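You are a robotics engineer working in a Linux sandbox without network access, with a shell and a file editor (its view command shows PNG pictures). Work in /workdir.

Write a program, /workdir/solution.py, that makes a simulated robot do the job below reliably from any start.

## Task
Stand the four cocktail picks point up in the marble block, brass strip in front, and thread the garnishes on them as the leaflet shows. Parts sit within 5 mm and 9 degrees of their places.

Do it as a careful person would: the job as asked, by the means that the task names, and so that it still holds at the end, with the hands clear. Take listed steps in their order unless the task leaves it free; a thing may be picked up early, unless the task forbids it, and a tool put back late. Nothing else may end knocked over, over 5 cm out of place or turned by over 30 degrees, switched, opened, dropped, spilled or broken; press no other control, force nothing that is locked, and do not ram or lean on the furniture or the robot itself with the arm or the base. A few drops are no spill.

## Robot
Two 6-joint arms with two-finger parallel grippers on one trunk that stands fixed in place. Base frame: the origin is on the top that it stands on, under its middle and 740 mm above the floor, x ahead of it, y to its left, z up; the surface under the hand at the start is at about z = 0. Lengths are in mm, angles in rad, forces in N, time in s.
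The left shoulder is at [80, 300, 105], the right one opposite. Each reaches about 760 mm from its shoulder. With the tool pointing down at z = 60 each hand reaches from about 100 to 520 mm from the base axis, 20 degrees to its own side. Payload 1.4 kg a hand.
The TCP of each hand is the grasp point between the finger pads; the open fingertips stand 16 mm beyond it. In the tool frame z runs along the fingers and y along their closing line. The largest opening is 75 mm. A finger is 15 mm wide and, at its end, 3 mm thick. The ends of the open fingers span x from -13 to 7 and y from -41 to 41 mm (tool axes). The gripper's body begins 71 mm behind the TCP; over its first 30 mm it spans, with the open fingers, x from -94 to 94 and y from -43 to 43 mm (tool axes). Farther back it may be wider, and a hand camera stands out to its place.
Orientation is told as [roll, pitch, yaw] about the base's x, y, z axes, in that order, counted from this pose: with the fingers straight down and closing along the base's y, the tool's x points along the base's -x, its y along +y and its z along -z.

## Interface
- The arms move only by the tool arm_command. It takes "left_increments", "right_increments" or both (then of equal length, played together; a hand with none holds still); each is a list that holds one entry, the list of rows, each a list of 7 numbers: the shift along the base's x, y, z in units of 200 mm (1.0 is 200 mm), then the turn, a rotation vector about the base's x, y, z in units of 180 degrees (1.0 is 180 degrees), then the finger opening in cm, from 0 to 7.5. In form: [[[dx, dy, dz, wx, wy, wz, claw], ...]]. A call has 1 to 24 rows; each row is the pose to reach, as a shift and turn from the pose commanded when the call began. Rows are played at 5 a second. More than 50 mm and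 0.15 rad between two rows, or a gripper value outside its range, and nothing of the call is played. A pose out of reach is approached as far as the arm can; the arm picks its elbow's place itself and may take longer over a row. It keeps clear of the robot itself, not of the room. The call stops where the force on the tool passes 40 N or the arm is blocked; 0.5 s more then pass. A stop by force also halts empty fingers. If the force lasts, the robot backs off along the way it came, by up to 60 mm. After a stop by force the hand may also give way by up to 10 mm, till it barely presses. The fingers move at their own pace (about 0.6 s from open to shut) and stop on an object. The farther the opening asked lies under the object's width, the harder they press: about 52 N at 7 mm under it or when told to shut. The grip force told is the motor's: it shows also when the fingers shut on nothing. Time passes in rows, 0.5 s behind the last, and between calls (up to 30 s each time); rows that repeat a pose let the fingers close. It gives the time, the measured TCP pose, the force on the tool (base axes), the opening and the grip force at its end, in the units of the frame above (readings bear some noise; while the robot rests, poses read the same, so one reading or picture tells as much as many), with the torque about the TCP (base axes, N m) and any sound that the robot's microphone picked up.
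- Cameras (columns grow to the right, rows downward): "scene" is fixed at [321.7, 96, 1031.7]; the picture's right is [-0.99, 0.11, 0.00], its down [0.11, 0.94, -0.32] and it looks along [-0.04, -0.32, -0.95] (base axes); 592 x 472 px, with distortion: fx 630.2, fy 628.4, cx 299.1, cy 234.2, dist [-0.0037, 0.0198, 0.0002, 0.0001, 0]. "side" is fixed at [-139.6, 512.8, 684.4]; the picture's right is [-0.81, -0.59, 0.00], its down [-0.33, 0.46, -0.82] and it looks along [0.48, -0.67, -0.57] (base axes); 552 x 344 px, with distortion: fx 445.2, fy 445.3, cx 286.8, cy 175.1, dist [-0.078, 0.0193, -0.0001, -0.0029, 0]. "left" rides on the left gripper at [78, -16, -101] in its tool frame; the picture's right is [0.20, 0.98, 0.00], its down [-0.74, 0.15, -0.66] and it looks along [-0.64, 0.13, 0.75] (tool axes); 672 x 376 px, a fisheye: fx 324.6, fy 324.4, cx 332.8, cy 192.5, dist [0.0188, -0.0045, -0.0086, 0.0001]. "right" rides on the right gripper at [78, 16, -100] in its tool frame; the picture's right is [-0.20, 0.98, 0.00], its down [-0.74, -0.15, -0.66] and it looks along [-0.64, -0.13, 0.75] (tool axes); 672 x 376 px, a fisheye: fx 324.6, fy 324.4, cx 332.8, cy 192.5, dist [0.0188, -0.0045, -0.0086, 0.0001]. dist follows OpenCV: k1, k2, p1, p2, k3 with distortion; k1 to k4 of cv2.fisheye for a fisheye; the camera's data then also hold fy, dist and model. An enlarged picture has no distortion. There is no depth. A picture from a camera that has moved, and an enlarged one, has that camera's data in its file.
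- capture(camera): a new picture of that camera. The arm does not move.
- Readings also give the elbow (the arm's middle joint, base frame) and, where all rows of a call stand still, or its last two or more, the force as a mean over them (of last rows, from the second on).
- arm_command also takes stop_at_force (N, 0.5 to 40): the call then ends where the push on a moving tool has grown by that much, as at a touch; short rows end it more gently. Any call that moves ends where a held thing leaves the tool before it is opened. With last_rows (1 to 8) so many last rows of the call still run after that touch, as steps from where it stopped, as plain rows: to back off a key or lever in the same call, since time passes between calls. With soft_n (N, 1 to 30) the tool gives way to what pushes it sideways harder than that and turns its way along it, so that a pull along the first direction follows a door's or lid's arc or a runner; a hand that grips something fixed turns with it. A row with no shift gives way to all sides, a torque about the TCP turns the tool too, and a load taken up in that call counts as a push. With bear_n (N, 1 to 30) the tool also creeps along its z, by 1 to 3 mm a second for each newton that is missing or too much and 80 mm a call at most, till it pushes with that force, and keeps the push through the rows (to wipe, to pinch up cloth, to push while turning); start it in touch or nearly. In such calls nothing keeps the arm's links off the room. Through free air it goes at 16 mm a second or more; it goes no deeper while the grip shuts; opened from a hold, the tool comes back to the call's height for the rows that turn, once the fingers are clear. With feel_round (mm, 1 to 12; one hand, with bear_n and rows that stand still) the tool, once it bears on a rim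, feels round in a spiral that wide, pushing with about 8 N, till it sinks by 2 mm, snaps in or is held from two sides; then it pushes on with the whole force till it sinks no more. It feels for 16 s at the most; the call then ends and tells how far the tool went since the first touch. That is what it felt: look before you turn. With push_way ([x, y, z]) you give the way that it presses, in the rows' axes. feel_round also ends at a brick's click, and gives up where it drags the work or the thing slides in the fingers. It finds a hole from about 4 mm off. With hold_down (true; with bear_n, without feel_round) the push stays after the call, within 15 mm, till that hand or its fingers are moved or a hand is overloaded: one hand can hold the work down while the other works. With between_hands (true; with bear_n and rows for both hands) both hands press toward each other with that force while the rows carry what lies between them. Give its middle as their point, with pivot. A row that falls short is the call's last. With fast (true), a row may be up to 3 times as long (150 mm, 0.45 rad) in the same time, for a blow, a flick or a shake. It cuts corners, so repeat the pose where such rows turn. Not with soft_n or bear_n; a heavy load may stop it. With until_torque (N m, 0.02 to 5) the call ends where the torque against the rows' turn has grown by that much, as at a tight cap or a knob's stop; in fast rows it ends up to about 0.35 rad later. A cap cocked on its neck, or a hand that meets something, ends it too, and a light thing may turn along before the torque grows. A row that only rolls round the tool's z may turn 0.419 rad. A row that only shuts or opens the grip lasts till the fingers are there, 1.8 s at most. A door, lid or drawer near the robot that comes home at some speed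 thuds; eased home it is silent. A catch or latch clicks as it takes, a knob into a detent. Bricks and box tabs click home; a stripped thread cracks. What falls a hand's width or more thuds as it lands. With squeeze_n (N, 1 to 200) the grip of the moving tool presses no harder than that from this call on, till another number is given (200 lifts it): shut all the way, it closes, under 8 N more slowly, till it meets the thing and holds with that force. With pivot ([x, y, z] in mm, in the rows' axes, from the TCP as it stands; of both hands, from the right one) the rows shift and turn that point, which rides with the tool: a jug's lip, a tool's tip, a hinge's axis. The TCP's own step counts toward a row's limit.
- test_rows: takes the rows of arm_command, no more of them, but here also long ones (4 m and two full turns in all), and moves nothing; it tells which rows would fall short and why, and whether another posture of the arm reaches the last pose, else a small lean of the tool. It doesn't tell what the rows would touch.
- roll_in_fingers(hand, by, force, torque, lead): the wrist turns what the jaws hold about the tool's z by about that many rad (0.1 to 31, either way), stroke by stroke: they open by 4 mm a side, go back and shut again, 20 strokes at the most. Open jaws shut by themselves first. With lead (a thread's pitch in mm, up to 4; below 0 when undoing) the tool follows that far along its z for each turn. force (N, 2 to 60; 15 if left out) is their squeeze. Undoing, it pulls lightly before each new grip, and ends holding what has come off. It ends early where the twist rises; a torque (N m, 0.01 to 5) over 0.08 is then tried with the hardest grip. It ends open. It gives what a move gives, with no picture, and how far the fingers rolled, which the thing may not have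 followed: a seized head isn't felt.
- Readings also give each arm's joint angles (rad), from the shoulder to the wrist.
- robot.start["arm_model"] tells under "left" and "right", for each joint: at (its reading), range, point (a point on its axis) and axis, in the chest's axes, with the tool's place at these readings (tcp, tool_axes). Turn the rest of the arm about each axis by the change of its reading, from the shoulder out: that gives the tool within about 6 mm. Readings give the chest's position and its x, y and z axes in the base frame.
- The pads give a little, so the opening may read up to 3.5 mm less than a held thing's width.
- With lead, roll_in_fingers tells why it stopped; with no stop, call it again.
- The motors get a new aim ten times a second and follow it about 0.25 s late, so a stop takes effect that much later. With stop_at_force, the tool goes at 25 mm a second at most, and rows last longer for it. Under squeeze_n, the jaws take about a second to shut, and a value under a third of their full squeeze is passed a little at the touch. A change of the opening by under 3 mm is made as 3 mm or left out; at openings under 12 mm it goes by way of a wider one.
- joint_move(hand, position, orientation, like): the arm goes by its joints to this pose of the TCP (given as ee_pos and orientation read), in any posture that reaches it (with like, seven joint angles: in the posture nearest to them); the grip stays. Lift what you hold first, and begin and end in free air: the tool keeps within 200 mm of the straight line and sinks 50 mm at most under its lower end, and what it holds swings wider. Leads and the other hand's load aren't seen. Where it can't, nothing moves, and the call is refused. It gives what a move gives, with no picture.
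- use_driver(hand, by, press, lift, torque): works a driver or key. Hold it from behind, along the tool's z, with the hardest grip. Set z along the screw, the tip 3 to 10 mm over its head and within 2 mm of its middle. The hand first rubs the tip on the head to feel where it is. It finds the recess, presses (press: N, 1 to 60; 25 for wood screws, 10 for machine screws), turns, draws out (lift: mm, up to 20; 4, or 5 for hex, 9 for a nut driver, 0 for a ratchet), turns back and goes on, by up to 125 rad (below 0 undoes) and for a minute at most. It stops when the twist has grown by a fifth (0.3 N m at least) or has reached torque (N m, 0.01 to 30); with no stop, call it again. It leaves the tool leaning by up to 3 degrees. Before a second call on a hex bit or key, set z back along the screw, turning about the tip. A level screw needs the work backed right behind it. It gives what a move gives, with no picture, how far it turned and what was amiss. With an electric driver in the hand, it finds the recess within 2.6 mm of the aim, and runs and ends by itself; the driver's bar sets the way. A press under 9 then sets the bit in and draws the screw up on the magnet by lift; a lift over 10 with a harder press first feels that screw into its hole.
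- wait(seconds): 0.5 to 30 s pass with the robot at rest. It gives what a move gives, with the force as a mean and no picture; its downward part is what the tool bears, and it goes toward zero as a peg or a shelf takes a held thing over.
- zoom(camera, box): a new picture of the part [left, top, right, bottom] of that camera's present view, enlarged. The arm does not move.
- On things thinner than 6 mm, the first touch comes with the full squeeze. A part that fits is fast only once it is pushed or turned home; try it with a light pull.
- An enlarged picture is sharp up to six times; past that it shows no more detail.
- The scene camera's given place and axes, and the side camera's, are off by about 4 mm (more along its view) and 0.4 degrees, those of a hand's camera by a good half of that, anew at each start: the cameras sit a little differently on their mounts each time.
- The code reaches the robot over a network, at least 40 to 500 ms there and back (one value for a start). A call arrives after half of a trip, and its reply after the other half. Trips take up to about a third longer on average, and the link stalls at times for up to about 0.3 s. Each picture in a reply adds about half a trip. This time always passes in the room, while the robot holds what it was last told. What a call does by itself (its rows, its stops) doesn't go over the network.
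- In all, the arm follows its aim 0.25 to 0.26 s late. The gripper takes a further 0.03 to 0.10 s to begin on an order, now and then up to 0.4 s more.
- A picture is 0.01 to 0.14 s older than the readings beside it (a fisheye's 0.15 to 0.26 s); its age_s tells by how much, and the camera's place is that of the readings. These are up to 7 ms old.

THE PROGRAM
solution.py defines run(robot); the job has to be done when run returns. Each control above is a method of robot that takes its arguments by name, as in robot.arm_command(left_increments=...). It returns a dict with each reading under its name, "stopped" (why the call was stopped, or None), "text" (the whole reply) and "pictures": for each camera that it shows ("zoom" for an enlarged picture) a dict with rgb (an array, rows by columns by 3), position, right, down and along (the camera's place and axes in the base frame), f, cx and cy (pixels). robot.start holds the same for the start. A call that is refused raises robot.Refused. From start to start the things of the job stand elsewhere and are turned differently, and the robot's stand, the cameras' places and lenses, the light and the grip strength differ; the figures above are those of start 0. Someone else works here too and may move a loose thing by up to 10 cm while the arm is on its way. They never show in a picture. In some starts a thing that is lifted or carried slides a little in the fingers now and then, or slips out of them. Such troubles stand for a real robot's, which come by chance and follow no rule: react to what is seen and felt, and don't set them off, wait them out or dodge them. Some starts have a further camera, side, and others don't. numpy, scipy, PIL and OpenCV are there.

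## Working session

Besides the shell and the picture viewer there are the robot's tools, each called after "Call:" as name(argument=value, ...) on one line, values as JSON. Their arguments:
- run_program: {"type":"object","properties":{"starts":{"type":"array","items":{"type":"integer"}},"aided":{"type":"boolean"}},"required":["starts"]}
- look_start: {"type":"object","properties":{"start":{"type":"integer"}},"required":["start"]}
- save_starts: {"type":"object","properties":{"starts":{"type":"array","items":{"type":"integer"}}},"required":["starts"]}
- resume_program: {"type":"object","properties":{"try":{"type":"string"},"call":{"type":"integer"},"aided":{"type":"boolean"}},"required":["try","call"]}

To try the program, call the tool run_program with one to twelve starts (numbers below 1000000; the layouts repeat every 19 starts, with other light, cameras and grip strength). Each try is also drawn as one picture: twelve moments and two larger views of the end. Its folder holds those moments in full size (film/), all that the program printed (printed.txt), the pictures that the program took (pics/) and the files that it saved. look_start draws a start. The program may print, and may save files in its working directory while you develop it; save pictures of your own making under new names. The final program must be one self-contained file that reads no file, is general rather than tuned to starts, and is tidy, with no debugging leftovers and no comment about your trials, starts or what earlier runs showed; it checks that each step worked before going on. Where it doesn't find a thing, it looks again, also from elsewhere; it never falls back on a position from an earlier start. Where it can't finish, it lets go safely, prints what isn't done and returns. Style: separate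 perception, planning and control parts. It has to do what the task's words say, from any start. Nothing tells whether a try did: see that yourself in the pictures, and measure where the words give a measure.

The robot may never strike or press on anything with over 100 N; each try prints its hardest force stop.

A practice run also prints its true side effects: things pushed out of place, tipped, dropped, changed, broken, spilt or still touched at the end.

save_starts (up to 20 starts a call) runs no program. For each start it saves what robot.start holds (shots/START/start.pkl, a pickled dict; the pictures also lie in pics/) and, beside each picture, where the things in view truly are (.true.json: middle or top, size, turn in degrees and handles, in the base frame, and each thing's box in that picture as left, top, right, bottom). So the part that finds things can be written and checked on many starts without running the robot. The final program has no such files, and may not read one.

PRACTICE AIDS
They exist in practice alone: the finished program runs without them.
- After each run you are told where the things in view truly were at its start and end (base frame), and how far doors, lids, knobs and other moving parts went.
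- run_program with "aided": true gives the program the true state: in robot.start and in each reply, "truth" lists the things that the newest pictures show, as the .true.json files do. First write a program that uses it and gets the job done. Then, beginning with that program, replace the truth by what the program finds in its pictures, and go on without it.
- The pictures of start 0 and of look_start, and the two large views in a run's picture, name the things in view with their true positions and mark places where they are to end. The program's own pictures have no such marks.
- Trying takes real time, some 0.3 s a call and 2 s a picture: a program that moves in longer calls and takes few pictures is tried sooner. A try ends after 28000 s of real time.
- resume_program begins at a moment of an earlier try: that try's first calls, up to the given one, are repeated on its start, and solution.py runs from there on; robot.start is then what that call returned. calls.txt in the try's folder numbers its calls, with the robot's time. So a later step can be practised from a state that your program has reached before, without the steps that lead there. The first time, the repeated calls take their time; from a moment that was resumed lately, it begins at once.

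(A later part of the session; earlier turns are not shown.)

```bash
cd /workdir && cat src/a_base.py src/b_things.py src/c_camera.py src/f_plan.py
```

```text
"""Stands four cocktail picks in the marble block and threads the garnishes on them.

The right arm does the work. It first learns its own kinematic errors from its hand camera,
then measures every part before gripping it, in the fingers, and after setting it. The left
hand holds its camera beside the block, so that each fit is seen from two sides.

Parts of this file: geometry, the things of the job, perception, planning, control, the job.
Lengths are in mm and angles in rad.
"""
from collections import namedtuple
from itertools import islice, product

import cv2
import numpy as np
from scipy import sparse
from scipy.linalg import block_diag
from scipy.sparse.csgraph import connected_components
from scipy.sparse.linalg import spsolve
from scipy.spatial import ConvexHull
from scipy.spatial.transform import Rotation


class Setback(Exception):
    """A step did not work out; it may be tried again."""


# ======================================================================================
# Geometry
# ======================================================================================

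UP = np.array([0.0, 0.0, 1.0])
FINGERS_DOWN = np.diag([-1.0, 1.0, -1.0])
DEG = np.pi / 180


def length(v):
    return np.linalg.norm(v, axis=-1)


def unit(v):
    return v / (length(v)[..., None] + 1e-12)


def skew(v):
    """The matrices that take the cross product with v."""
    return np.cross(np.eye(3), np.asarray(v, float)[..., None, :])


def turn(vector):
    """Rotation matrices from rotation vectors."""
    vector = np.asarray(vector, float)
    angle, k = length(vector)[..., None, None], skew(unit(vector))
    return np.eye(3) + np.sin(angle) * k + (1 - np.cos(angle)) * k @ k


def turn_between(first, second):
    """The rotation vectors, in base axes, that take the first axes to the second."""
    matrix = second @ np.swapaxes(first, -1, -2)
    return Rotation.from_matrix(matrix.reshape(-1, 3, 3)).as_rotvec().reshape(matrix.shape[:-1])


def swing(first, second):
    """The smallest rotation that takes the first direction to the second."""
    axis = np.cross(first, second)
    return turn(unit(axis) * np.arctan2(length(axis), first @ second))


def wrap(angle, period=2 * np.pi):
    return (angle + period / 2) % period - period / 2


def tool_axes(heading, tilt):
    """Tool axes with a level closing line and the fingers tilted toward the heading."""
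    heading, tilt = np.asarray(heading)[..., None], np.asarray(tilt)[..., None]
    return turn(heading * UP) @ turn(tilt * [0, -1, 0]) @ FINGERS_DOWN


class Pose:
    """A place p with axes R (as columns), or an array of them."""

    def __init__(self, p, R=np.eye(3)):
        self.p, self.R = np.asarray(p, float), R

    def __matmul__(self, other):
        return Pose(self.p + (self.R @ other.p[..., None])[..., 0], self.R @ other.R)

    def inverse(self):
        return Pose(-self.p @ self.R, self.R.T)

    def outward(self, points):
        """Points given in this frame, told in the frame around it."""
        return np.asarray(points, float) @ self.R.T + self.p

    def inward(self, points):
        return (np.asarray(points, float) - self.p) @ self.R

    def shifted(self, shift):
        return Pose(self.p + shift, self.R)

    @property
    def axis(self):
        return self.R[..., 2]

    @property
    def yaw(self):
        """The turn about the vertical; for the tool, its heading."""
        return np.arctan2(-self.R[..., 0, 1], self.R[..., 1, 1])


class Solid:
    """The convex hull of some corners."""

    def __init__(self, corners):
        hull = ConvexHull(corners)
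        self.corners = hull.points[hull.vertices]
        self.planes = np.unique(hull.equations.round(4), axis=0)

    def distance(self, points):
        """A lower bound of the distance; below zero inside."""
        return (points @ self.planes[:, :3].T + self.planes[:, 3]).max(-1)

    def hides(self, points, eye, margin):
        """Whether the solid, grown by the margin, lies between the eye and each point."""
        outside = points @ self.planes[:, :3].T + self.planes[:, 3] - margin
        rate = (eye - points) @ self.planes[:, :3].T + 1e-9
        crossing = -outside / rate
        enters = np.where(rate < 0, crossing, 0).max(-1)
        leaves = np.where(rate > 0, crossing, 1).min(-1)
        return np.maximum(enters, 0) < np.minimum(leaves, 1)


def box(xs, ys, zs):
    return Solid(list(product(xs, ys, zs)))


def bevelled_box(*ranges):
    """A box with 1 mm taken off its edges."""
    inward = np.array(list(product((1, -1), repeat=3)))
    return Solid(np.vstack([list(product(*ranges)) + inward * axes for axes in 1 - np.eye(3)]))


def ring(radius, z, x=0.0, y=0.0, count=48):
    angle = np.arange(count) * 2 * np.pi / count
    return np.c_[x + radius * np.cos(angle), y + radius * np.sin(angle), np.full(count, z)]


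def rectangle(half_x, y0, y1, z):
    return np.array([[-half_x, y0, z], [half_x, y0, z], [half_x, y1, z], [-half_x, y1, z]], float)


def turned(profile):
    """A convex solid of revolution from (radius, z) pairs."""
    return Solid(np.vstack([ring(radius, z) for radius, z in profile]))


def along_loop(loop, spacing):
    """Evenly spaced points on a closed line, with its direction at each."""
    sides = np.roll(loop, -1, axis=0) - loop
    ends = np.cumsum(length(sides))
    count = max(8, int(ends[-1] / spacing))
    way = (np.arange(count) + 0.5) * ends[-1] / count
    side = np.searchsorted(ends, way)
    direction = unit(sides[side])
    return loop[side] + sides[side] - direction * (ends[side] - way)[:, None], direction


class Kinematics:
    """An arm's nominal chain. All methods take arrays of postures or poses, too."""

    JOINTS = [0, 1, 3, 4, 5, 6]

    def __init__(self, start, side):
        model = start["arm_model"][side]
        chest = Pose(start["chest position"], np.array(start["chest axes"], float).T)
        self.home = np.array(model["at"])[self.JOINTS]
        self.low, self.high = np.array(model["range"])[self.JOINTS].T
        self.pivots = chest.outward(np.array(model["point"])[self.JOINTS])
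        self.axes = unit(np.array(model["axis"])[self.JOINTS] @ chest.R.T)
        axes = Rotation.from_matrix(np.array(model["tool_axes"]).T).as_matrix()
        self.tool = chest @ Pose(model["tcp"], axes)

    def chain(self, q):
        """The tool's pose, and a point on each joint's axis and its direction."""
        link = Pose(np.zeros(q.shape[:-1] + (3,)), np.broadcast_to(np.eye(3), q.shape[:-1] + (3, 3)))
        pivots, axes = [], []
        for joint, (pivot, axis) in enumerate(zip(self.pivots, self.axes)):
            pivots.append(link.R @ pivot + link.p)
            axes.append(link.R @ axis)
            R = turn((q[..., joint, None] - self.home[joint]) * axis)
            link = link @ Pose(pivot - R @ pivot, R)
        return link @ self.tool, np.stack(pivots, -2), np.stack(axes, -2)

    def pose(self, q):
        return self.chain(q)[0]

    def solve(self, pose, near=None):
        """The posture for a pose, whatever the joints' ranges; NaN where the arm is too short."""
        wrist = (pose @ Pose(self.tool.inward(self.pivots[5]))).p - self.pivots[0]
        q = np.zeros(wrist.shape[:-1] + (6,)) + (self.home if near is None else near)
        if near is None:
            q[..., 0] = np.arctan2(wrist[..., 1], wrist[..., 0]) * self.axes[0, 2]
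        for _ in range(30):
            tool, pivots, axes = self.chain(q)
            miss = np.concatenate([pose.p - tool.p, 200 * turn_between(tool.R, pose.R)], -1)
            if length(miss).max() < 0.01:
                break
            slope = np.concatenate([np.cross(axes, tool.p[..., None, :] - pivots), 200 * axes], -1)
            normal = slope @ np.swapaxes(slope, -1, -2) + 10 * np.eye(6)
            step = np.linalg.solve(normal, slope @ miss[..., None])[..., 0]
            q = q + step / np.maximum(1, np.abs(step).max(-1, keepdims=True) / 0.35)
        return np.where(length(miss)[..., None] < 0.5, q, np.nan)

    def slack(self, q):
        """How far the tightest joint is from the end of its range."""
        return np.nan_to_num(np.minimum(q - self.low, self.high - q).min(-1), nan=-1.0)


# ======================================================================================
# The things of the job
# ======================================================================================

class Shape:
    """Convex solids and lines drawn on them. The origin is under the middle, z is up."""

    def __init__(self, name, solids, marks=(), spacing=1.5, yaws=None, colour=None, bore=()):
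        self.name, self.solids, self.spacing, self.colour = name, solids, spacing, colour
        self.yaws = yaws  # the range of turns in which it is looked for; None if it is round
        self.lines = marks
        self.marks = [along_loop(mark, min(spacing, 1.2) if np.ptp(mark[:, 0]) < 15 else spacing) for mark in marks]
        self.bore = [along_loop(mark, 0.3) for mark in bore]  # from above, its shadow shows instead of the marks
        self.corners = np.vstack([solid.corners for solid in solids])
        self.height, self.width = self.corners[:, 2].max(), 2 * self.corners[:, 1].max()
        self.radius = length(self.corners[:, :2]).max()
        self.bounds = box(*zip(self.corners.min(0), self.corners.max(0)))
        self.relief = max([0] + [-solids[0].distance(mark).min() for mark in (*marks, *bore)])  # the marks' depth
        self.skin = np.vstack([self.edges(eye)[0] for eye in ring(1000, 500, count=5)])[::3]

    def edges(self, eye):
        """The points and directions of the outlines and marks that show from the eye."""
        facing = swing(UP, unit(UP * self.height / 2 - eye))
        loops = list(self.bore if self.bore and facing[2, 2] < -0.7 else self.marks)
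        for solid in self.solids:
            seen = (solid.corners - eye) @ facing
            flat = (1000 * seen[:, :2] / seen[:, 2:]).astype(np.float32)
            outline = cv2.convexHull(flat, returnPoints=False)[:, 0]
            loops.append(along_loop(solid.corners[outline], self.spacing))
        points, directions = map(np.vstack, zip(*loops))
        shown = ~self.hides(points, eye, -0.25 - self.relief)
        return points[shown], directions[shown]

    def hides(self, points, eye, margin):
        hidden = self.bounds.hides(points, eye, margin)
        hidden[hidden] = np.any([solid.hides(points[hidden], eye, margin) for solid in self.solids], axis=0)
        return hidden

    def squashed(self, width):
        """The shape pressed to this width along its y."""
        scale = [1, min(width / self.width, 1), 1]
        return Shape(self.name, [Solid(solid.corners * scale) for solid in self.solids],
                     [line * scale for line in self.lines], self.spacing, self.yaws, self.colour)


# A thing's doubt is the covariance of its shift and turn, in its own axes.
Thing = namedtuple("Thing", "shape pose doubt", defaults=[0.0])
Colour = namedtuple("Colour", "hues saturations darkest", defaults=[0.0])  # ranges, the hues in degrees


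def corners(*things):
    return np.vstack([thing.pose.outward(thing.shape.corners) for thing in things])


def ball(name, radius, height, colour, rim=True, barrel=False):
    """A ball or a barrel with flat ends, bored along its axis. The rim of the upper end may show."""
    way, bulge = np.linspace(-1, 1, 17), radius - END_RADIUS
    radii = radius - bulge * way ** 2 if barrel else np.sqrt(radius ** 2 - bulge * (radius + END_RADIUS) * way ** 2)
    marks, bore = [ring(MOUTH_RADIUS, height)] + [ring(END_RADIUS, height)] * rim, [ring(2.5, height - 1.1)] * rim
    return Shape(name, [turned(zip(radii, height / 2 * (1 + way)))], marks, colour=colour, bore=bore)


def wheel(name, radius, height, colour):
    """A slice with rings of rind and pith round its bore."""
    marks = [ring(mark, height) for mark in (0.932 * radius, 0.803 * radius, 0.222 * radius, MOUTH_RADIUS)]
    return Shape(name, [turned([(radius, 0), (radius, height)])], marks, 2.0, colour=colour)


def cube(name, side, height, colour):
    half = side / 2
    body = box((-half, half), (-half, half), (0, height))
    marks = [rectangle(half, -half, half, height), ring(3.15, height)]
    return Shape(name, [body], marks, yaws=(-45 * DEG, 45 * DEG), colour=colour)


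MOUTH_RADIUS, END_RADIUS = 3.75, 6.1
CHERRY = ball("cherry", 11.35, 19.4, Colour((-35, 14), (0.25, 1)), rim=False)
OLIVE = ball("olive", 10.0, 24.3, Colour((48, 100), (0.3, 1)), barrel=True)
ONION = ball("pearl onion", 10.5, 17.3, Colour((-180, 180), (0, 0.27), 0.45))
ORANGE = wheel("orange wheel", 25.0, 8.0, Colour((8, 48), (0.25, 1)))
LIME = wheel("lime wheel", 21.0, 8.0, Colour((58, 140), (0.2, 1)))
GINGER = cube("candied ginger", 18.0, 12.8, Colour((14, 39), (0.35, 1)))
PINEAPPLE = cube("pineapple cube", 20.0, 18.0, Colour((39, 65), (0.3, 1)))
GARNISHES = (ORANGE, LIME, CHERRY, OLIVE, PINEAPPLE, GINGER, ONION)

COLLAR_TOP, PICK_LENGTH, SHAFT_RADIUS = 44.0, 118.0, 1.6
PIVOT_HEIGHT = 12.0  # a pick has play in its hole and leans about this point
SHAFT = turned([(SHAFT_RADIUS, 40), (SHAFT_RADIUS, 112), (0.3, PICK_LENGTH)])
PICK = Shape("pick", [turned([(3.0, 0), (4.0, 1), (4.0, 38)]),
                      turned([(6, 35), (7, 36), (7, 43), (6, COLLAR_TOP)]), SHAFT])

# The leaflet: the block's seats from left to right with the brass strip in front, each from the bottom up.
RECIPE = ((PICK, CHERRY, ORANGE, CHERRY), (PICK, GINGER, LIME, CHERRY),
          (PICK, OLIVE, ONION, OLIVE), (PICK, PINEAPPLE, ORANGE, CHERRY))

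BLOCK_TOP = 34.0
BLOCK_SEATS = np.array([[x, 8.0, 9.0] for x in (-93, -31, 31, 93)])  # where the picks' feet stand
BLOCK = Shape("marble block", [bevelled_box((-128, 128), (-34.5, 34.5), (0, BLOCK_TOP))],
              [rectangle(110, -31, -23, BLOCK_TOP + 0.3), rectangle(110, 13, 21.2, -34.8)[:, [0, 2, 1]]]
              + [ring(4.35, BLOCK_TOP - 1.4, x, y) for x, y, _ in BLOCK_SEATS], 4.0, (-135 * DEG, -45 * DEG))

HOLDER_SEATS = np.array([[x, 0.0, 5.0] for x in (-67.5, -22.5, 22.5, 67.5)])
HOLDER = Shape("pick holder", [box((-87.5, 87.5), (-23, 23), (0, 26))],
               [rectangle(87.5, -23, 23, 26)] + [ring(5.7, 26, x, y) for x, y, _ in HOLDER_SEATS], 4.0, (0, np.pi),
               Colour((15, 50), (0.2, 1)))

TRAY_FLOOR = 4.0
TRAY = Shape("tray", [box(xs, ys, (TRAY_FLOOR, 9)) for side in (-1, 1) for xs, ys in
                      (((-136, 136), (85.5 * side, 90 * side)), ((140.5 * side, 145 * side), (-81, 81)))],
             spacing=4.0, yaws=(0, np.pi))  # its rim


def finger(side):
    """A finger with its carrier, in the tool's frame when shut."""
    sections = [((-4.5, 4.2), 3, 16), ((-30, 7), 8, -10), ((-62, 7), 19, -40), ((-94, 7), 23, -50), ((-94, 7), 25, -62)]
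    corners = [list(product(xs, (0, side * thickness), (z,))) for xs, thickness, z in sections]
    solids = [Solid(lower + upper) for lower, upper in zip(corners, corners[1:])]
    return Shape("finger", solids + [box((-94, 7), (-side * 40, side * 26), (-71, -61))])
< truncated lines 336-531 >
...looks)
                 if theirs in self.landmark_of}
        if len(pairs) < 15:
            return None
        mine, landmarks = np.array(sorted(pairs)).T
        found, rotation, shift, agreeing = cv2.solvePnPRansac(
            self.landmarks[landmarks], rays[mine, :2] / rays[mine, 2:], np.eye(3), None,
            iterationsCount=500, reprojectionError=0.006, confidence=0.9999)
        return Pose(shift[:, 0], turn(rotation[:, 0])).inverse() if found and len(agreeing) >= 15 else None

    def adjust(self):
        """Fits the errors to all pictures so far; returns how many sightings agree with the fit."""
        motors, play = (np.array([shot[key] for shot in self.shots]) for key in ("motors", "play"))
        rays, jitter = np.vstack([shot["rays"] for shot in self.shots]), np.zeros_like(motors)
        shots = np.repeat(np.arange(len(self.shots)), [len(shot["rays"]) for shot in self.shots])
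        for gate in (0.1, 0.02, 0.006):
            cameras = self.kinematics.pose(self.joints(motors, play) + jitter) @ self.mount
            ways = np.einsum("nij,nj->ni", cameras.R[shots], rays)
            feature, point, places = self._tracks(cameras.p[shots], ways, gate)
            if len(places) < 20:
                return 0
            for _ in range(5):
                misses = self._improve(motors, play, jitter, shots[feature], rays[feature], point, places)
        agrees = misses < 2 * self.PIXEL_NOISE
        sure = np.bincount(point, agrees) > 3
        self.landmarks, number = places[sure], np.cumsum(sure) - 1
        self.landmark_of = dict(zip(feature[sure[point]], number[point[sure[point]]]))
        return int(agrees.sum())

    def _tracks(self, eye, way, gate):
        """Joins matched features whose rays meet into points; gives the features, their points and the places."""
        a, b = np.vstack(self.matches).T
        meet = np.abs((unit(np.cross(eye[a] - eye[b], way[b])) * way[a]).sum(1)) < gate
        links = sparse.coo_matrix((np.ones(meet.sum()), (a[meet], b[meet])), (len(way),) * 2)
        count, point = connected_components(links, directed=False)
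        across = np.eye(3) - way[:, :, None] * way[:, None, :]
        normal, pull, worst = np.zeros((count, 3, 3)), np.zeros((count, 3, 1)), np.zeros(count)
        np.add.at(normal, point, across)
        np.add.at(pull, point, across @ eye[:, :, None])
        places = np.linalg.solve(normal + 1e-9 * np.eye(3), pull)[..., 0]
        np.maximum.at(worst, point, length(unit(places[point] - eye) - way))
        good = (np.bincount(point) > 2) & (np.linalg.eigvalsh(normal)[:, 0] > 0.01) & (worst < 1.5 * gate)
        used = good[point]
        return np.flatnonzero(used), (np.cumsum(good) - 1)[point[used]], places[good]

    def _improve(self, motors, play, jitter, shot, ray, point, places):
        """One Gauss-Newton step on the errors, the jitter and the places, all changed in place."""
        tools, pivots, axes = self.kinematics.chain(self.joints(motors, play) + jitter)
        cameras = tools @ self.mount
        way, sight = np.einsum("nij,nj->ni", cameras.R[shot], ray), places[point] - cameras.p[shot]
        miss = unit(sight) - way
        usual = max(1.5 * self.PIXEL_NOISE, 2 * np.median(length(miss)))
        weight = 1.5 / np.hypot(usual, length(miss))

        by_place = (np.eye(3) - unit(sight)[:, :, None] * unit(sight)[:, None, :]) / length(sight)[:, None, None]
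        sweep = np.cross(axes, cameras.p[:, None] - pivots)
        by_joint = skew(way) @ axes[shot].swapaxes(1, 2) - by_place @ sweep[shot].swapaxes(1, 2)
        by_error = (by_joint[:, :, None] * self._causes(motors, play)[shot, None]).reshape(-1, 3, 24)
        slopes = np.concatenate([by_error, -by_place @ tools.R[shot], skew(way) @ tools.R[shot],
                                 by_joint, by_place], 2) * weight[:, None, None]
        shared, own = len(self.errors), len(self.errors) + jitter.size
        columns = np.c_[np.tile(np.arange(shared), (len(shot), 1)), shared + 6 * shot[:, None] + np.arange(6),
                        own + 3 * point[:, None] + np.arange(3)].repeat(3, axis=0)
        slope = sparse.csr_matrix((slopes.ravel(), columns.ravel(), np.arange(len(columns) + 1) * columns.shape[1]))
        prior = np.r_[self.SPREAD, np.tile(self.JITTER, len(motors)), np.full(places.size, 1e3)] ** -2
        pull = slope.T @ (miss * weight[:, None]).ravel()
        pull[:own] += prior[:own] * np.r_[self.errors, jitter.ravel()]
        step = spsolve((slope.T @ slope + sparse.diags(prior)).tocsc(), -pull)
        self.errors += step[:shared]
        jitter += step[shared:own].reshape(-1, 6)
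        places += step[own:].reshape(-1, 3)
        return length(miss)


# ======================================================================================
# Planning
# ======================================================================================

CLEAR_HEIGHT = 145.0  # whatever the hand carries passes over the picks' points at this height
LIFT = 28.0  # a thing is lifted straight up by this much
CLOSING_STEP = 3.0  # under a light squeeze the fingers shut in such steps
AMPLE_ROOM, LINK_RADIUS, BODY_RADIUS = 15.0, 50.0, 41.0
NEAREST_WRIST, LEAST_SLACK, AMPLE_SLACK = 70.0, 0.04, 0.15
SURVEY_STATIONS = [  # the arm's bearing, reach and height, the hand's heading from that bearing, and its tilt
    (0, 330, 165, 0, 15), (8, 330, 175, -45, 5), (12, 250, 240, -45, 0), (15, 240, 165, -90, -10),
    (5, 170, 190, -15, 0), (22, 210, 240, 80, -10), (15, 300, 165, 85, 10), (25, 330, 165, 40, 20),
    (25, 250, 280, -10, 0), (25, 300, 165, -90, 20), (30, 190, 165, -85, 10), (35, 160, 165, -10, 0),
    (45, 240, 200, 40, -10), (62, 260, 215, -25, 0), (60, 190, 165, -65, 0), (54, 300, 240, -80, 0),
    (40, 340, 165, -35, 20), (20, 330, 165, 0, 32)]

LOOKOUT = np.array([225.0, 205.0, 245.0])  # the left hand's post
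OUTLOOKS = [(0, [0, 0, 0]), (14, [60, 10, 20]), (7, [0, -15, 55])]  # turns of the survey, with shifts of that post

Choice = namedtuple("Choice", "merit plan")
Source = namedtuple("Source", "place tool_axes")  # where and how a thing was taken
Surroundings = namedtuple("Surroundings", "points right_limit heading")


def upright_holds(shape):
    """Poses of a standing thing in the tilted tool's frame: a pick held by its shaft, a garnish low down."""
    heights = (COLLAR_TOP + 6, COLLAR_TOP + 28) if shape is PICK else (min(shape.height / 5, 4),)
    for (rank, height), tilt in product(enumerate(heights), range(20, 44, 3)):
        axes = tool_axes(0.0, tilt * DEG)
        yield Choice(-rank - abs(tilt - 28) / 5, Pose([-1.5, 0, height] - axes @ FINGER_CORNER, axes).inverse())


def bearing(way):
    return np.arctan2(way[1], way[0])


def open_heading(place):
    """The right hand's heading at which the left camera sees in between its fingers."""
    return bearing(LOOKOUT - place) - 125 * DEG


def grip_width(shape):
    return 2 * SHAFT_RADIUS if shape is PICK else shape.width


def free_opening(shape):
    """An opening that clears the thing, and from which a closing step ends just far enough inside it."""
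    steps = 4 if shape.width > 45 else 5
    return max(grip_width(shape) + steps * CLOSING_STEP - 1.6, 22)


def hand_distance(tool, opening, points, most):
    """How near the hand and its camera come to the points, if that is less than the most."""
    points = points[length(points - tool.outward([0, 0, -70])) < 160 + most]
    for part in (*hand_things(tool, opening), Thing(HAND_CAMERA, tool)):
        near = part.pose.inward(points)
        near = near[part.shape.bounds.distance(near) < most]
        most = min(solid.distance(near).min(initial=most) for solid in part.shape.solids)
    return most


class Planner:
    """Chooses tool poses that the arm reaches and that keep it clear of everything else."""

    def __init__(self, calibration):
        self.calibration, self.kinematics = calibration, calibration.kinematics
        self.base = self.kinematics.pivots[0]

    def slack(self, postures):
        """How far the postures are from a joint's limit; none is left where the wrist is nearly over the base."""
        wrist_reach = length((self.kinematics.chain(postures)[1][..., 3, :] - self.base)[..., :2])
        return self.kinematics.slack(self.calibration.motors(postures)) * (wrist_reach > NEAREST_WRIST)

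    def raised(self, pose, z):
        """The pose at another height, leaning or also moved away from the base if the wrist needs that."""
        outward = unit((pose.p - self.base) * [1, 1, 0])
        options = np.array(sorted(product(range(0, 40, 2), range(0, 120, 12)), key=sum))  # degrees and mm
        swivel = self.kinematics.solve(pose)[0]
        for batch in np.split(options, 10):
            leans, shifts = turn(batch[:, :1] * DEG * np.cross(outward, UP)), batch[:, 1:] * outward
            poses = Pose([*pose.p[:2], z] + shifts, leans @ pose.R)
            postures = self.kinematics.solve(poses)
            for index in np.flatnonzero((self.slack(postures) > LEAST_SLACK) & ~(abs(postures[:, 0] - swivel) > 0.5)):
                return Pose(poses.p[index], poses.R[index])
        raise Setback("no pose in reach above the place")

    def way_up(self, pose, z):
        """Poses that lead from this one up to a height, as straight as the wrist allows."""
        return [self.raised(pose, level) for level in np.arange(z, pose.p[2] + 8, -19)[::-1]]

    def survey_poses(self, lowest, veer):
        """Poses above everything from which the hand camera sees the work area from all sides."""
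        return [self.raised(Pose(self.base + reach * turn((angle + veer) * DEG * UP)[:, 0],
                                 tool_axes((angle + veer + heading) * DEG, tilt * DEG)), max(height, lowest))
                for angle, reach, height, heading, tilt in SURVEY_STATIONS]

    def parking_pose(self):
        return max(self.survey_poses(CLEAR_HEIGHT, 0), key=lambda pose: pose.p[2])

    def lookout_pose(self, post, place):
        """The left hand's pose at the post from which its camera sees the place between the open fingers."""
        return self.raised(Pose(post, tool_axes(bearing(place - post) - 2 * DEG, 32 * DEG)), post[2])

    def surroundings(self, thing, others, heading):
        """Points on all that stands round the thing, the y beyond which there may be a wall, and the best heading."""
        marks = self.calibration.landmarks[self.calibration.landmarks[:, 2] > 45]
        crowded = (length(marks[:, None] - marks) < 25).sum(1) > 4
        skins = [other.pose.outward(other.shape.skin) for other in others
                 if length((other.pose.p - thing.pose.p)[:2]) > 10]
        rightmost = np.vstack([thing.pose.outward(thing.shape.skin), *skins])[:, 1].min()
        return Surroundings(np.vstack([marks[crowded], *skins]), min(self.base[1] - 105, rightmost - 45), heading)

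    def room(self, posture, opening, surroundings):
        """The least room that the arm has, in this posture, to its surroundings and to the robot's own body."""
        tool, pivots, _ = self.kinematics.chain(posture)
        hand = corners(*hand_things(tool, opening), Thing(HAND_CAMERA, tool))
        room = min(AMPLE_ROOM, min(hand[:, 1].min(), pivots[2:, 1].min() - LINK_RADIUS) - surroundings.right_limit)
        low = surroundings.points[:, 2] < 14  # only the fingertips come near these, and need less room
        room = hand_distance(tool, opening, surroundings.points[~low], room)
        room = 2.5 * hand_distance(tool, opening, surroundings.points[low], room / 2.5)
        tool, pivots, _ = self.kinematics.chain(self.calibration.motors(posture))
        mast, column, upper_arm = (0 * UP, 450 * UP), (self.base * [1, 1, 0], self.base), pivots[1:3]
        body = np.vstack([np.linspace(*ends, 25) for ends in (mast, column, upper_arm)])
        return hand_distance(tool, opening, body, room + BODY_RADIUS) - BODY_RADIUS

    def best_spin(self, thing, hold, rise, surroundings):
        """Of the poses in which the thing looks the same, the best to have it in this hold, and its merit.

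        The hand has room and reach there and up to the rise above.
        """
        spins = np.arange(0, 360, 90 if thing.shape.yaws else 7.5)[:, None] * DEG * UP
        poses = thing.pose @ Pose(0 * spins, turn(spins))
        tools = (poses @ hold.inverse()).shifted([[0 * UP], [rise * UP]])
        postures = self.kinematics.solve(tools)
        slack = self.slack(postures).min(0)
        ease = 1 - AMPLE_SLACK / slack.clip(0.005, AMPLE_SLACK) - 3 * wrap(tools.yaw - surroundings.heading) ** 2
        best, opening = Choice(-np.inf, None), free_opening(thing.shape)
        for index in np.argsort(-ease):
            if slack[index] > 0 and ease[index] > best.merit:
                room = min(self.room(posture, opening, surroundings) for posture in postures[:, index])
                merit = ease[index] + 3 * (1 - AMPLE_ROOM / max(room, 1))
                if room > 1 and merit > best.merit:
                    best = Choice(merit, Pose(poses.p[index], poses.R[index]))
        return best

    def taking(self, thing, goal, rise, others):
        """A hold that serves both here and at the goal, and the thing's pose as spun for it."""
        placed, best = Thing(thing.shape, goal), Choice(-np.inf, None)
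        here = self.surroundings(thing, others, bearing(thing.pose.p - self.base))
        there = self.surroundings(placed, others, open_heading(goal.p))
        for merit, hold in upright_holds(thing.shape):
            spin = self.best_spin(thing, hold, LIFT, here)
            merit += spin.merit + self.best_spin(placed, hold, rise, there).merit
            if merit > best.merit:
                best = Choice(merit, (hold, spin.plan))
        return best.plan

    def setting(self, held, goal, rise, others):
        """The pose in which the held thing is best set at the goal; None if it can't be as it is held."""
        placed = Thing(held.shape, goal)
        return self.best_spin(placed, held.pose, rise, self.surroundings(placed, others, open_heading(goal.p))).plan

    def returning(self, held, source, others):
        """The tool's pose that has the held thing back where it came from, as upright as the arm allows."""
        righting = turn_between(np.eye(3), swing(source.tool_axes @ held.pose.axis, UP))
        surroundings = self.surroundings(Thing(held.shape, Pose(source.place)), others, None)
        for share in np.linspace(1, 0, 11):
            tool = Pose(0 * UP, turn(share * righting) @ source.tool_axes)
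            thing = held._replace(pose=tool @ held.pose)
            lowest = corners(thing, *hand_things(tool, free_opening(held.shape)))[:, 2].min()
            tool = tool.shifted(source.place - [*thing.pose.p[:2], lowest - 2])
            posture = self.kinematics.solve(tool)
            if self.slack(posture) > 0 and self.room(posture, free_opening(held.shape), surroundings) > 1:
                break
        return tool
```

```bash
cd /workdir && cat src/g_arm.py src/h_job.py
```

```text
# ======================================================================================
# Control
# ======================================================================================

class Arm:
    """Moves an arm. Poses are true ones; the calibration turns them into what the motors are told."""

    TRAIL = np.array([5, 10, 8.5, 6.5, 7, 5]) * 1e-3  # how far a moving joint stays behind its aim
    SHOULDER, ELBOW, PITCH, YAW = 1, 2, 3, 4
    ROW_SHIFT, ROW_TURN = 45.0, 0.135

    def __init__(self, robot, side):
        self.robot, self.side, self.kinematics = robot, side, Kinematics(robot.start, side)
        mount = self._read_pose(robot.start).inverse() @ camera_pose(robot.start["pictures"][side])
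        self.calibration = Calibration(self.kinematics, mount)
        self.motors, self.play = self.kinematics.home, np.zeros(6)
        self._read(robot.start)
        self.aim, self.claw, self.squeeze = self.motors, min(self.opening, 75.0), 30

    @property
    def joints(self):
        return self.calibration.joints(self.motors, self.play)

    @property
    def tool(self):
        return self.kinematics.pose(self.joints)

    def _read_pose(self, reply):
        axes = Rotation.from_euler("xyz", reply[f"{self.side}_orientation"]).as_matrix() @ FINGERS_DOWN
        return Pose(reply[f"{self.side}_ee_pos"], axes)

    def _read(self, reply):
        angles = np.array(reply[f"{self.side}_joint angles"])[Kinematics.JOINTS]
        motors = np.nanmean([angles, self.kinematics.solve(self._read_pose(reply), angles)], axis=0)
        self.play = np.clip(self.play + (motors - self.motors) / Calibration.PLAY, -1, 1)
        self.motors, self.opening = motors, reply[f"{self.side}_opening"]

    def _play_rows(self, aims, **options):
        """Gives the motors these aims, one a row. Tells whether all were played."""
        aims = np.clip(aims, self.kinematics.low + 0.005, self.kinematics.high - 0.005)
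        for first in range(0, len(aims), 24):
            start, poses = self.kinematics.pose(self.aim), self.kinematics.pose(aims[first:first + 24])
            rows = np.c_[(poses.p - start.p) / 200, turn_between(start.R, poses.R) / np.pi,
                         np.full(len(poses.p), self.claw / 10)]
            options[f"{self.side}_increments"] = [rows.tolist()]
            reply = self.robot.arm_command(squeeze_n=self.squeeze, **options)
            self._read(reply)
            if reply["stopped"] or "out of reach" in reply["text"]:
                self.aim = self.motors
                return False
            self.aim = aims[first:first + 24][-1]
        return True

    def _follow(self, postures, **options):
        """Goes through the postures, with each moving joint's aim ahead by as much as it trails."""
        offset = self.motors - self.calibration.motors(self.joints)
        aims, lead, last = [self.aim], self.aim - self.motors, self.motors
        for motors in self.calibration.motors(np.array(postures)) + offset:
            share = np.clip((np.abs(motors - self.motors) - 0.002) / 0.006, 0, 1)
            share = np.minimum(share, np.abs(motors - last) / 0.002)
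            lead, last = lead + share * (np.sign(motors - last) * self.TRAIL - lead), motors
            aim = motors + lead
            before, after = self.kinematics.pose(aims[-1]), self.kinematics.pose(aim)
            rows = max(length(after.p - before.p) / self.ROW_SHIFT,
                       length(turn_between(before.R, after.R)) / self.ROW_TURN)
            aims.extend(np.linspace(aims[-1], aim, int(rows) + 2)[1:])
        return self._play_rows(aims[1:] + aims[-1:], **options)

    def _lines(self, start, poses, step):
        """The postures on straight ways from the start posture through the poses."""
        postures = [start]
        for pose in poses:
            first = self.kinematics.pose(postures[-1])
            shift, rotation = pose.p - first.p, turn_between(first.R, pose.R)
            swivel = np.nan_to_num(abs(self.kinematics.solve(pose, postures[-1]) - postures[-1])).max()
            shares = np.linspace(0, 1, int(max(length(shift) / step, swivel / 0.08)) + 2)[1:, None]
            way = Pose(first.p + shares * shift, turn(shares * rotation) @ first.R)
            postures.extend(self.kinematics.solve(way, postures[-1]))
            if self.kinematics.slack(self.calibration.motors(np.array(postures))).min() < -0.03:
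                raise Setback("the way is out of reach")
        return postures[1:]

    def _arc(self, start, pose):
        """The postures on a way by the joints to the pose, which nowhere sinks under both ends."""
        end, first = self.kinematics.solve(pose), self.kinematics.pose(start)
        rows = max(length(pose.p - first.p) / 28, length(turn_between(first.R, pose.R)) / 0.09)
        shares = (1 - np.cos(np.linspace(0, np.pi, int(rows) + 2)[1:, None])) / 2
        postures = start + shares * (end - start)
        for _ in range(3):
            tools, pivots, axes = self.kinematics.chain(postures)
            rise = np.cross(axes[:, 1], tools.p - pivots[:, 1])[:, 2]
            postures[:, 1] += (min(first.p[2], pose.p[2]) - tools.p[:, 2]).clip(0) / rise
        return postures

    def travel(self, first, *further):
        """Swings over to a pose, and goes straight on from there through any further ones."""
        postures = self._arc(self.joints, first)
        if not self._follow([*postures, *self._lines(postures[-1], further, 20)]):
            raise Setback("the arm was stopped on its way")

    def glide(self, *poses, step=12.0, **options):
        """Goes straight through the poses. Tells whether nothing stopped it."""
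        return not poses or self._follow(self._lines(self.joints, poses, step), **options)

    def _levers(self, point):
        """Where a point that rides on the tool is, and how each joint moves it."""
        tool, pivots, axes = self.kinematics.chain(self.joints)
        return tool.outward(point), np.cross(axes, tool.outward(point) - pivots)

    def _correction(self, point, place, by_dipping):
        """The turn of each joint that brings the point to the place, and the shift that each gives it."""
        joints = [self.SHOULDER if by_dipping else self.ELBOW, self.PITCH, self.YAW]
        (here, levers), way = self._levers(point), np.zeros(6)
        used = levers[joints]
        way[joints] = np.linalg.solve(used @ used.T + 200 * np.eye(3), used @ (place - here))
        way[self.SHOULDER] = 0
        return way, way[:, None] * levers

    def off_line(self, point, place):
        """By how much a dip would take a point that rides on the tool past the place."""
        return length(self._correction(point, place, True)[1].sum(0))

    def settle(self, point, place, tolerance, by_dipping=False):
        """Brings a point that rides on the tool to the place, or to where a dip takes it there.

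        The wrist does most of this, as its joints slip in the finest steps.
        """
        for _ in range(10):
            way, shifts = self._correction(point, place, by_dipping)
            if length(shifts.sum(0)) < tolerance:
                return True
            way[length(shifts) < tolerance / 2] = 0
            strain = np.maximum((self.aim - self.motors) * np.sign(way), 0.6 * self.TRAIL)
            push = strain + np.abs(way).clip(0.0015, 0.04)
            self._play_rows([np.where(way != 0, self.motors + np.sign(way) * push, self._relaxed())] * 2)
        return False

    def _relaxed(self):
        """An aim under which no joint slips any further."""
        return self.motors + 0.6 * (self.aim - self.motors)

    def dip(self, point, z):
        """Lowers a point that rides on the tool by the shoulder alone, so that it keeps to its arc."""
        here, levers = self._levers(point)
        start, end = self._relaxed(), self._relaxed()
        way = (z - here[2]) / levers[self.SHOULDER, 2]
        end[self.SHOULDER] = self.motors[self.SHOULDER] + way + np.sign(way) * self.TRAIL[self.SHOULDER]
        self._play_rows([*np.linspace(start, end, 7)[1:], end], stop_at_force=25)

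    def holds(self, width):
        """Whether the fingers are shut on something about this wide."""
        return self.claw == 0 and max(0.85 * width - 2, 1.0) < self.opening < width + 1.5

    def spread(self, opening):
        """Has the next move open the fingers this far, from well below, as they stop most exactly that way."""
        self.claw = opening - 9
        self._play_rows([self.aim] * 2)
        self.claw = opening

    def fingers(self, opening):
        """Opens or shuts the fingers with the arm at rest."""
        self._play_rows([self._relaxed()])
        self.claw = opening
        self._play_rows([self.aim] * 5)


# ======================================================================================
# The job
# ======================================================================================

Target = namedtuple("Target", "mouth goal")


class Job:
    """Sets the parts one by one, and looks anew at everything after any setback."""

    ATTEMPTS = 6  # for each part
    PICK_SQUEEZE, FOOD_SQUEEZE = 30, 1  # N
    APPROACH, HOVER, ENTRY = 30.0, 12.0, -10.0  # heights of a part's foot over the mouth of its seat
    RELEASE = 4.5  # and over its place

    def __init__(self, robot):
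        self.arm, self.setbacks = Arm(robot, "right"), (Setback, robot.Refused)
        self.calibration = self.arm.calibration
        self.eye, self.lookout = Eye(robot, self.arm), Eye(robot, Arm(robot, "left"))
        self.planner, self.scene = Planner(self.calibration), Scene()
        self.held = self.source = None  # the thing in the fingers, in the tool's frame, and where it came from
        self.calibrated = False

    def work(self):
        failures = 0
        while self.scene.missing() and failures < self.ATTEMPTS:
            try:
                self.survey(*OUTLOOKS[max(failures - 1, 0) % len(OUTLOOKS)])
                for seat, shape in self.scene.missing():
                    self.fetch(seat, shape)
                    self.put(seat, shape)
                    failures = 0
            except self.setbacks as setback:
                print(f"Setback: {setback}")
                failures += 1

    def withdraw(self):
        """Sets down what is still held and takes the hand clear of the work."""
        for step in (self.put_back, self.park):
            try:
                step()
            except self.setbacks as setback:
                print(f"While withdrawing: {setback}")

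    # ---- getting about

    def holding(self):
        """Whether the thing that was taken is still in the fingers. If it has left them, they open."""
        if self.held is not None and not self.arm.holds(grip_width(self.held.shape)):
            print(f"The {self.held.shape.name} has left the fingers")
            self.let_go()
        return self.held is not None

    def check_hold(self):
        if not self.holding():
            raise Setback("the part is no longer in the fingers")

    def clear_height(self):
        """The TCP's height at which the hand and its load pass over everything."""
        hang = 0.0 if self.held is None else length(self.held.pose.p)
        return CLEAR_HEIGHT + max(hang, 20.0)

    def rise(self):
        if not self.arm.glide(*self.planner.way_up(self.arm.tool, self.clear_height()), step=20):
            raise Setback("the arm was stopped on its way up")

    def go_over(self, pose):
        self.rise()
        self.arm.travel(*self.planner.way_up(pose, self.clear_height())[::-1], pose)

    def park(self):
        self.rise()
        self.arm.travel(self.planner.parking_pose())

    # ---- looking

    def survey(self, veer, post_shift):
        """Takes the hand camera round the work area, and finds everything in its pictures."""
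        holding = self.holding()
        self.rise()
        if not holding:
            self.arm.claw = 14
        views = []
        for pose in self.planner.survey_poses(self.clear_height(), veer):
            self.arm.travel(pose)
            views.append(self.eye.look())
        if not self.calibrated:
            for view in views:
                self.calibration.add(view)
            self.calibrated = self.calibration.adjust() > 500
        for view in views:
            self.eye.locate(view)
        self.scene.take_in(Survey(views))
        self.post_lookout(LOOKOUT + post_shift)

    def post_lookout(self, post):
        """Brings the left hand's camera to the post, and learns from what it sees where it truly stands."""
        lookout, block, planner = self.lookout, self.scene.block, Planner(self.lookout.calibration)
        lookout.arm.glide(*planner.way_up(lookout.arm.tool, post[2]), step=20)
        lookout.arm.travel(planner.lookout_pose(post, block.pose.p))
        others = [*self.scene.things(without=block), *hand_things(self.arm.tool, self.arm.opening)]
        view = lookout.look()
        pose = self.calibration.resect(view)
        if pose is None:
            lookout.orient(view, block, others, 10, 0.045, 60)
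        else:
            lookout.correct(view, pose)
        lookout.orient(lookout.look(corners(block)), block, others, 5 if pose is None else 1.5, 0.005, 10)

    def remeasure(self, thing, level, height, others, lean=0.005):
        """Measures the thing in a fresh picture, allowing for so much doubt about its pose."""
        points = corners(thing)
        if thing.shape is PICK:
            points[:, 2] = points[:, 2].clip(20, 90)
        views = [self.eye.look(points)]
        thing, support = measure(loosened(thing, level, height, 0.03, lean), views, others)
        if not is_there(thing, support, views):
            raise Setback(f"the {thing.shape.name} is not seen where it should be")
        return thing

    def check_seat(self, seat):
        """Measures the held thing and its seat with both hand cameras. Tells where the seat is for the arm."""
        self.check_hold()
        scene, stack, hole = self.scene, self.scene.stacks[seat], self.scene.hole(seat)
        held = loosened(self.held._replace(pose=self.arm.tool @ self.held.pose), 0.5, 0, 0.01, 0.005)
        if stack:
            base, others = loosened(scene.seated_pick(seat), 0.8, 0.6, 0, 0.03), [scene.block, *stack[1:]]
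            near = self.eye.look(held.pose.p + np.outer([40, -60], UP))
        else:
            base, others = loosened(Thing(BLOCK, scene.block.pose), 0.3, 0.3, 0.002, 0.001), []
            near = self.eye.look(np.array([held.pose.p + 55 * UP, hole - 10 * UP]))
        side = self.lookout.look(np.array([held.pose.p + (30 if stack else 50) * UP, hole - 10 * UP]))
        self.lookout.orient(side, scene.block, [held, *near.screens, *sum(scene.stacks, [])], 0.05, 0.003)
        for shift, lean, guesses in ((2.0, 0.08, 3), (4.0, 0.35, 30)):
            pair = Pairing(slid(held, shift, lean), base, near, side, others)
            if pair.observe(pair.HELD, pair.NEAR, guesses):
                break
        else:
            self.put_back()
            raise Setback(f"the {held.shape.name} is not seen in the fingers")
        pair.observe(pair.HELD, pair.SIDE)
        pair.observe(pair.SEAT, pair.SIDE)
        if not pair.observe(pair.SEAT, pair.NEAR):
            raise Setback(f"the {base.shape.name} is not seen where it should be")
        held, base = (pair.expected(thing, pair.NEAR) for thing in (pair.HELD, pair.SEAT))
        self.held = held._replace(pose=self.arm.tool.inverse() @ held.pose)
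        mouth = base.pose.outward(PICK_LENGTH * UP if stack else scene.block.pose.inward(hole))
        return Target(mouth, scene.goal(seat).p + pair.offset)

    # ---- taking a part

    def fetch(self, seat, shape):
        """Takes the farthest loose thing of this shape that there is a grip for, unless one is held already."""
        if self.holding() and self.held.shape.name == shape.name:
            return
        self.put_back()
        scene = self.scene
        for thing in sorted(scene.loose, key=lambda thing: -length(thing.pose.p - self.planner.base)):
            if thing.shape is shape:
                plan = self.planner.taking(thing, scene.goal(seat), self.stroke(seat), scene.things(without=thing))
                if plan is not None:
                    scene.loose = [other for other in scene.loose if other is not thing]
                    return self.take(Thing(shape, plan[1]), plan[0])
        raise Setback(f"no {shape.name} is seen that can be gripped")

    def take(self, thing, hold):
        """Closes in on the thing by two fresh looks, grips it and lifts it."""
        arm, shape, others = self.arm, thing.shape, self.scene.things()
        self.rise()
        arm.spread(free_opening(shape))
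        way = self.planner.way_up(thing.pose @ hold.inverse(), (thing.pose @ hold.inverse()).p[2] + 45)
        self.go_over(way[-1])
        thing = self.remeasure(thing, 2.0, 1.2, others)
        arm.squeeze = self.PICK_SQUEEZE if shape is PICK else self.FOOD_SQUEEZE
        arm.glide((thing.pose @ hold.inverse()).shifted(5 * UP))
        thing = self.remeasure(thing, 0.5, 0.4, others)
        arm.settle(FINGER_CORNER, (thing.pose @ hold.inverse()).outward(FINGER_CORNER), 1.0)
        arm.fingers(0)
        if not arm.holds(grip_width(shape)):
            arm.fingers(free_opening(shape))
            raise Setback(f"the fingers did not close on the {shape.name}")
        self.held, self.source = as_gripped(thing, arm.tool, arm.opening), Source(thing.pose.p, arm.tool.R)
        arm.glide(arm.tool.shifted(LIFT * UP))
        self.check_hold()

    def put_back(self):
        """Stands the held thing, if there is one, where it was taken."""
        if not self.holding():
            return
        arm, foot = self.arm, self.held.pose.p
        tool = self.planner.returning(self.held, self.source, self.scene.things())
        for ahead in (0, 3, -3):
            aim = tool.shifted(ahead * turn(tool.yaw * UP)[:, 0])
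            self.go_over(self.planner.raised(aim, aim.p[2] + LIFT))
            arm.settle(foot, aim.outward(foot) + LIFT * UP, 1.0)
            arm.glide(aim, stop_at_force=12)
            if arm.tool.p[2] < aim.p[2] + 8:
                break
        self.let_go()

    def let_go(self):
        self.arm.fingers(free_opening(self.held.shape))
        self.held = None

    # ---- setting a part

    def stroke(self, seat):
        """How far a part goes straight down to its place."""
        return (self.scene.mouth(seat) - self.scene.goal(seat).p)[2] + self.APPROACH

    def carrying(self, axes, place):
        """The tool's pose that has the held thing in these axes with its foot at the place."""
        return Pose(place, axes) @ self.held.pose.inverse()

    def put(self, seat, shape):
        """Sets the held thing, lets go, and looks whether it sits in its place."""
        scene = self.scene
        for _ in range(4):
            pose = self.planner.setting(self.held, scene.goal(seat), self.stroke(seat), scene.things())
            if pose is None:
                self.put_back()
                raise Setback(f"the {shape.name} could not be set as it was held")
            if self.insert(seat, pose.R):
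                self.let_go()
                seated = self.remeasure(Thing(shape, scene.goal(seat)), 2.0, 1.5, scene.things(), 0.04)
                scene.stacks[seat].append(seated)
                return
            self.check_hold()
        raise Setback(f"the {shape.name} did not go in")

    def line_up(self, seat, mouth):
        """Gets the hovering thing in line with the mouth by fresh looks. Gives the mouth, or None if it isn't."""
        arm, tolerance = self.arm, 0.45 if self.held.shape is PICK else 0.7
        for _ in range(5):
            arm.settle(self.held.pose.p, mouth, 0.7, by_dipping=True)
            mouth = self.check_seat(seat).mouth
            foot = self.held.pose.p
            if arm.tool.outward(foot)[2] < mouth[2] + self.HOVER / 3:
                break
            if arm.off_line(foot, mouth) < 1.3 and arm.settle(foot, mouth, tolerance, by_dipping=True):
                return mouth
        return None

    def insert(self, seat, axes):
        """Brings the held thing down into its seat. Tells whether it went in."""
        arm, axis = self.arm, self.held.pose.axis
        self.go_over(self.carrying(axes, self.scene.mouth(seat) + self.APPROACH * UP))
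        mouth = self.check_seat(seat).mouth
        if axis @ self.held.pose.axis < np.cos(5 * DEG):
            return False
        arm.glide(self.carrying(axes, mouth + self.HOVER * UP))
        mouth = self.line_up(seat, mouth)
        if mouth is None:
            return False
        arm.dip(self.held.pose.p, mouth[2] + self.ENTRY)
        mouth, goal = self.check_seat(seat)
        foot = arm.tool.outward(self.held.pose.p)
        if foot[2] > mouth[2] + self.ENTRY / 2 or length((foot - mouth)[:2]) > MOUTH_RADIUS:
            return False
        home = arm.tool.shifted(goal + self.RELEASE * UP - foot)
        arm.glide(home, step=8, stop_at_force=12)
        return length(arm.tool.p - home.p) < 8


def run(robot):
    job = Job(robot)
    job.work()
    job.withdraw()
    for seat, shape in job.scene.missing():
        print(f"Not done: the {shape.name} at seat {seat + 1}")
```

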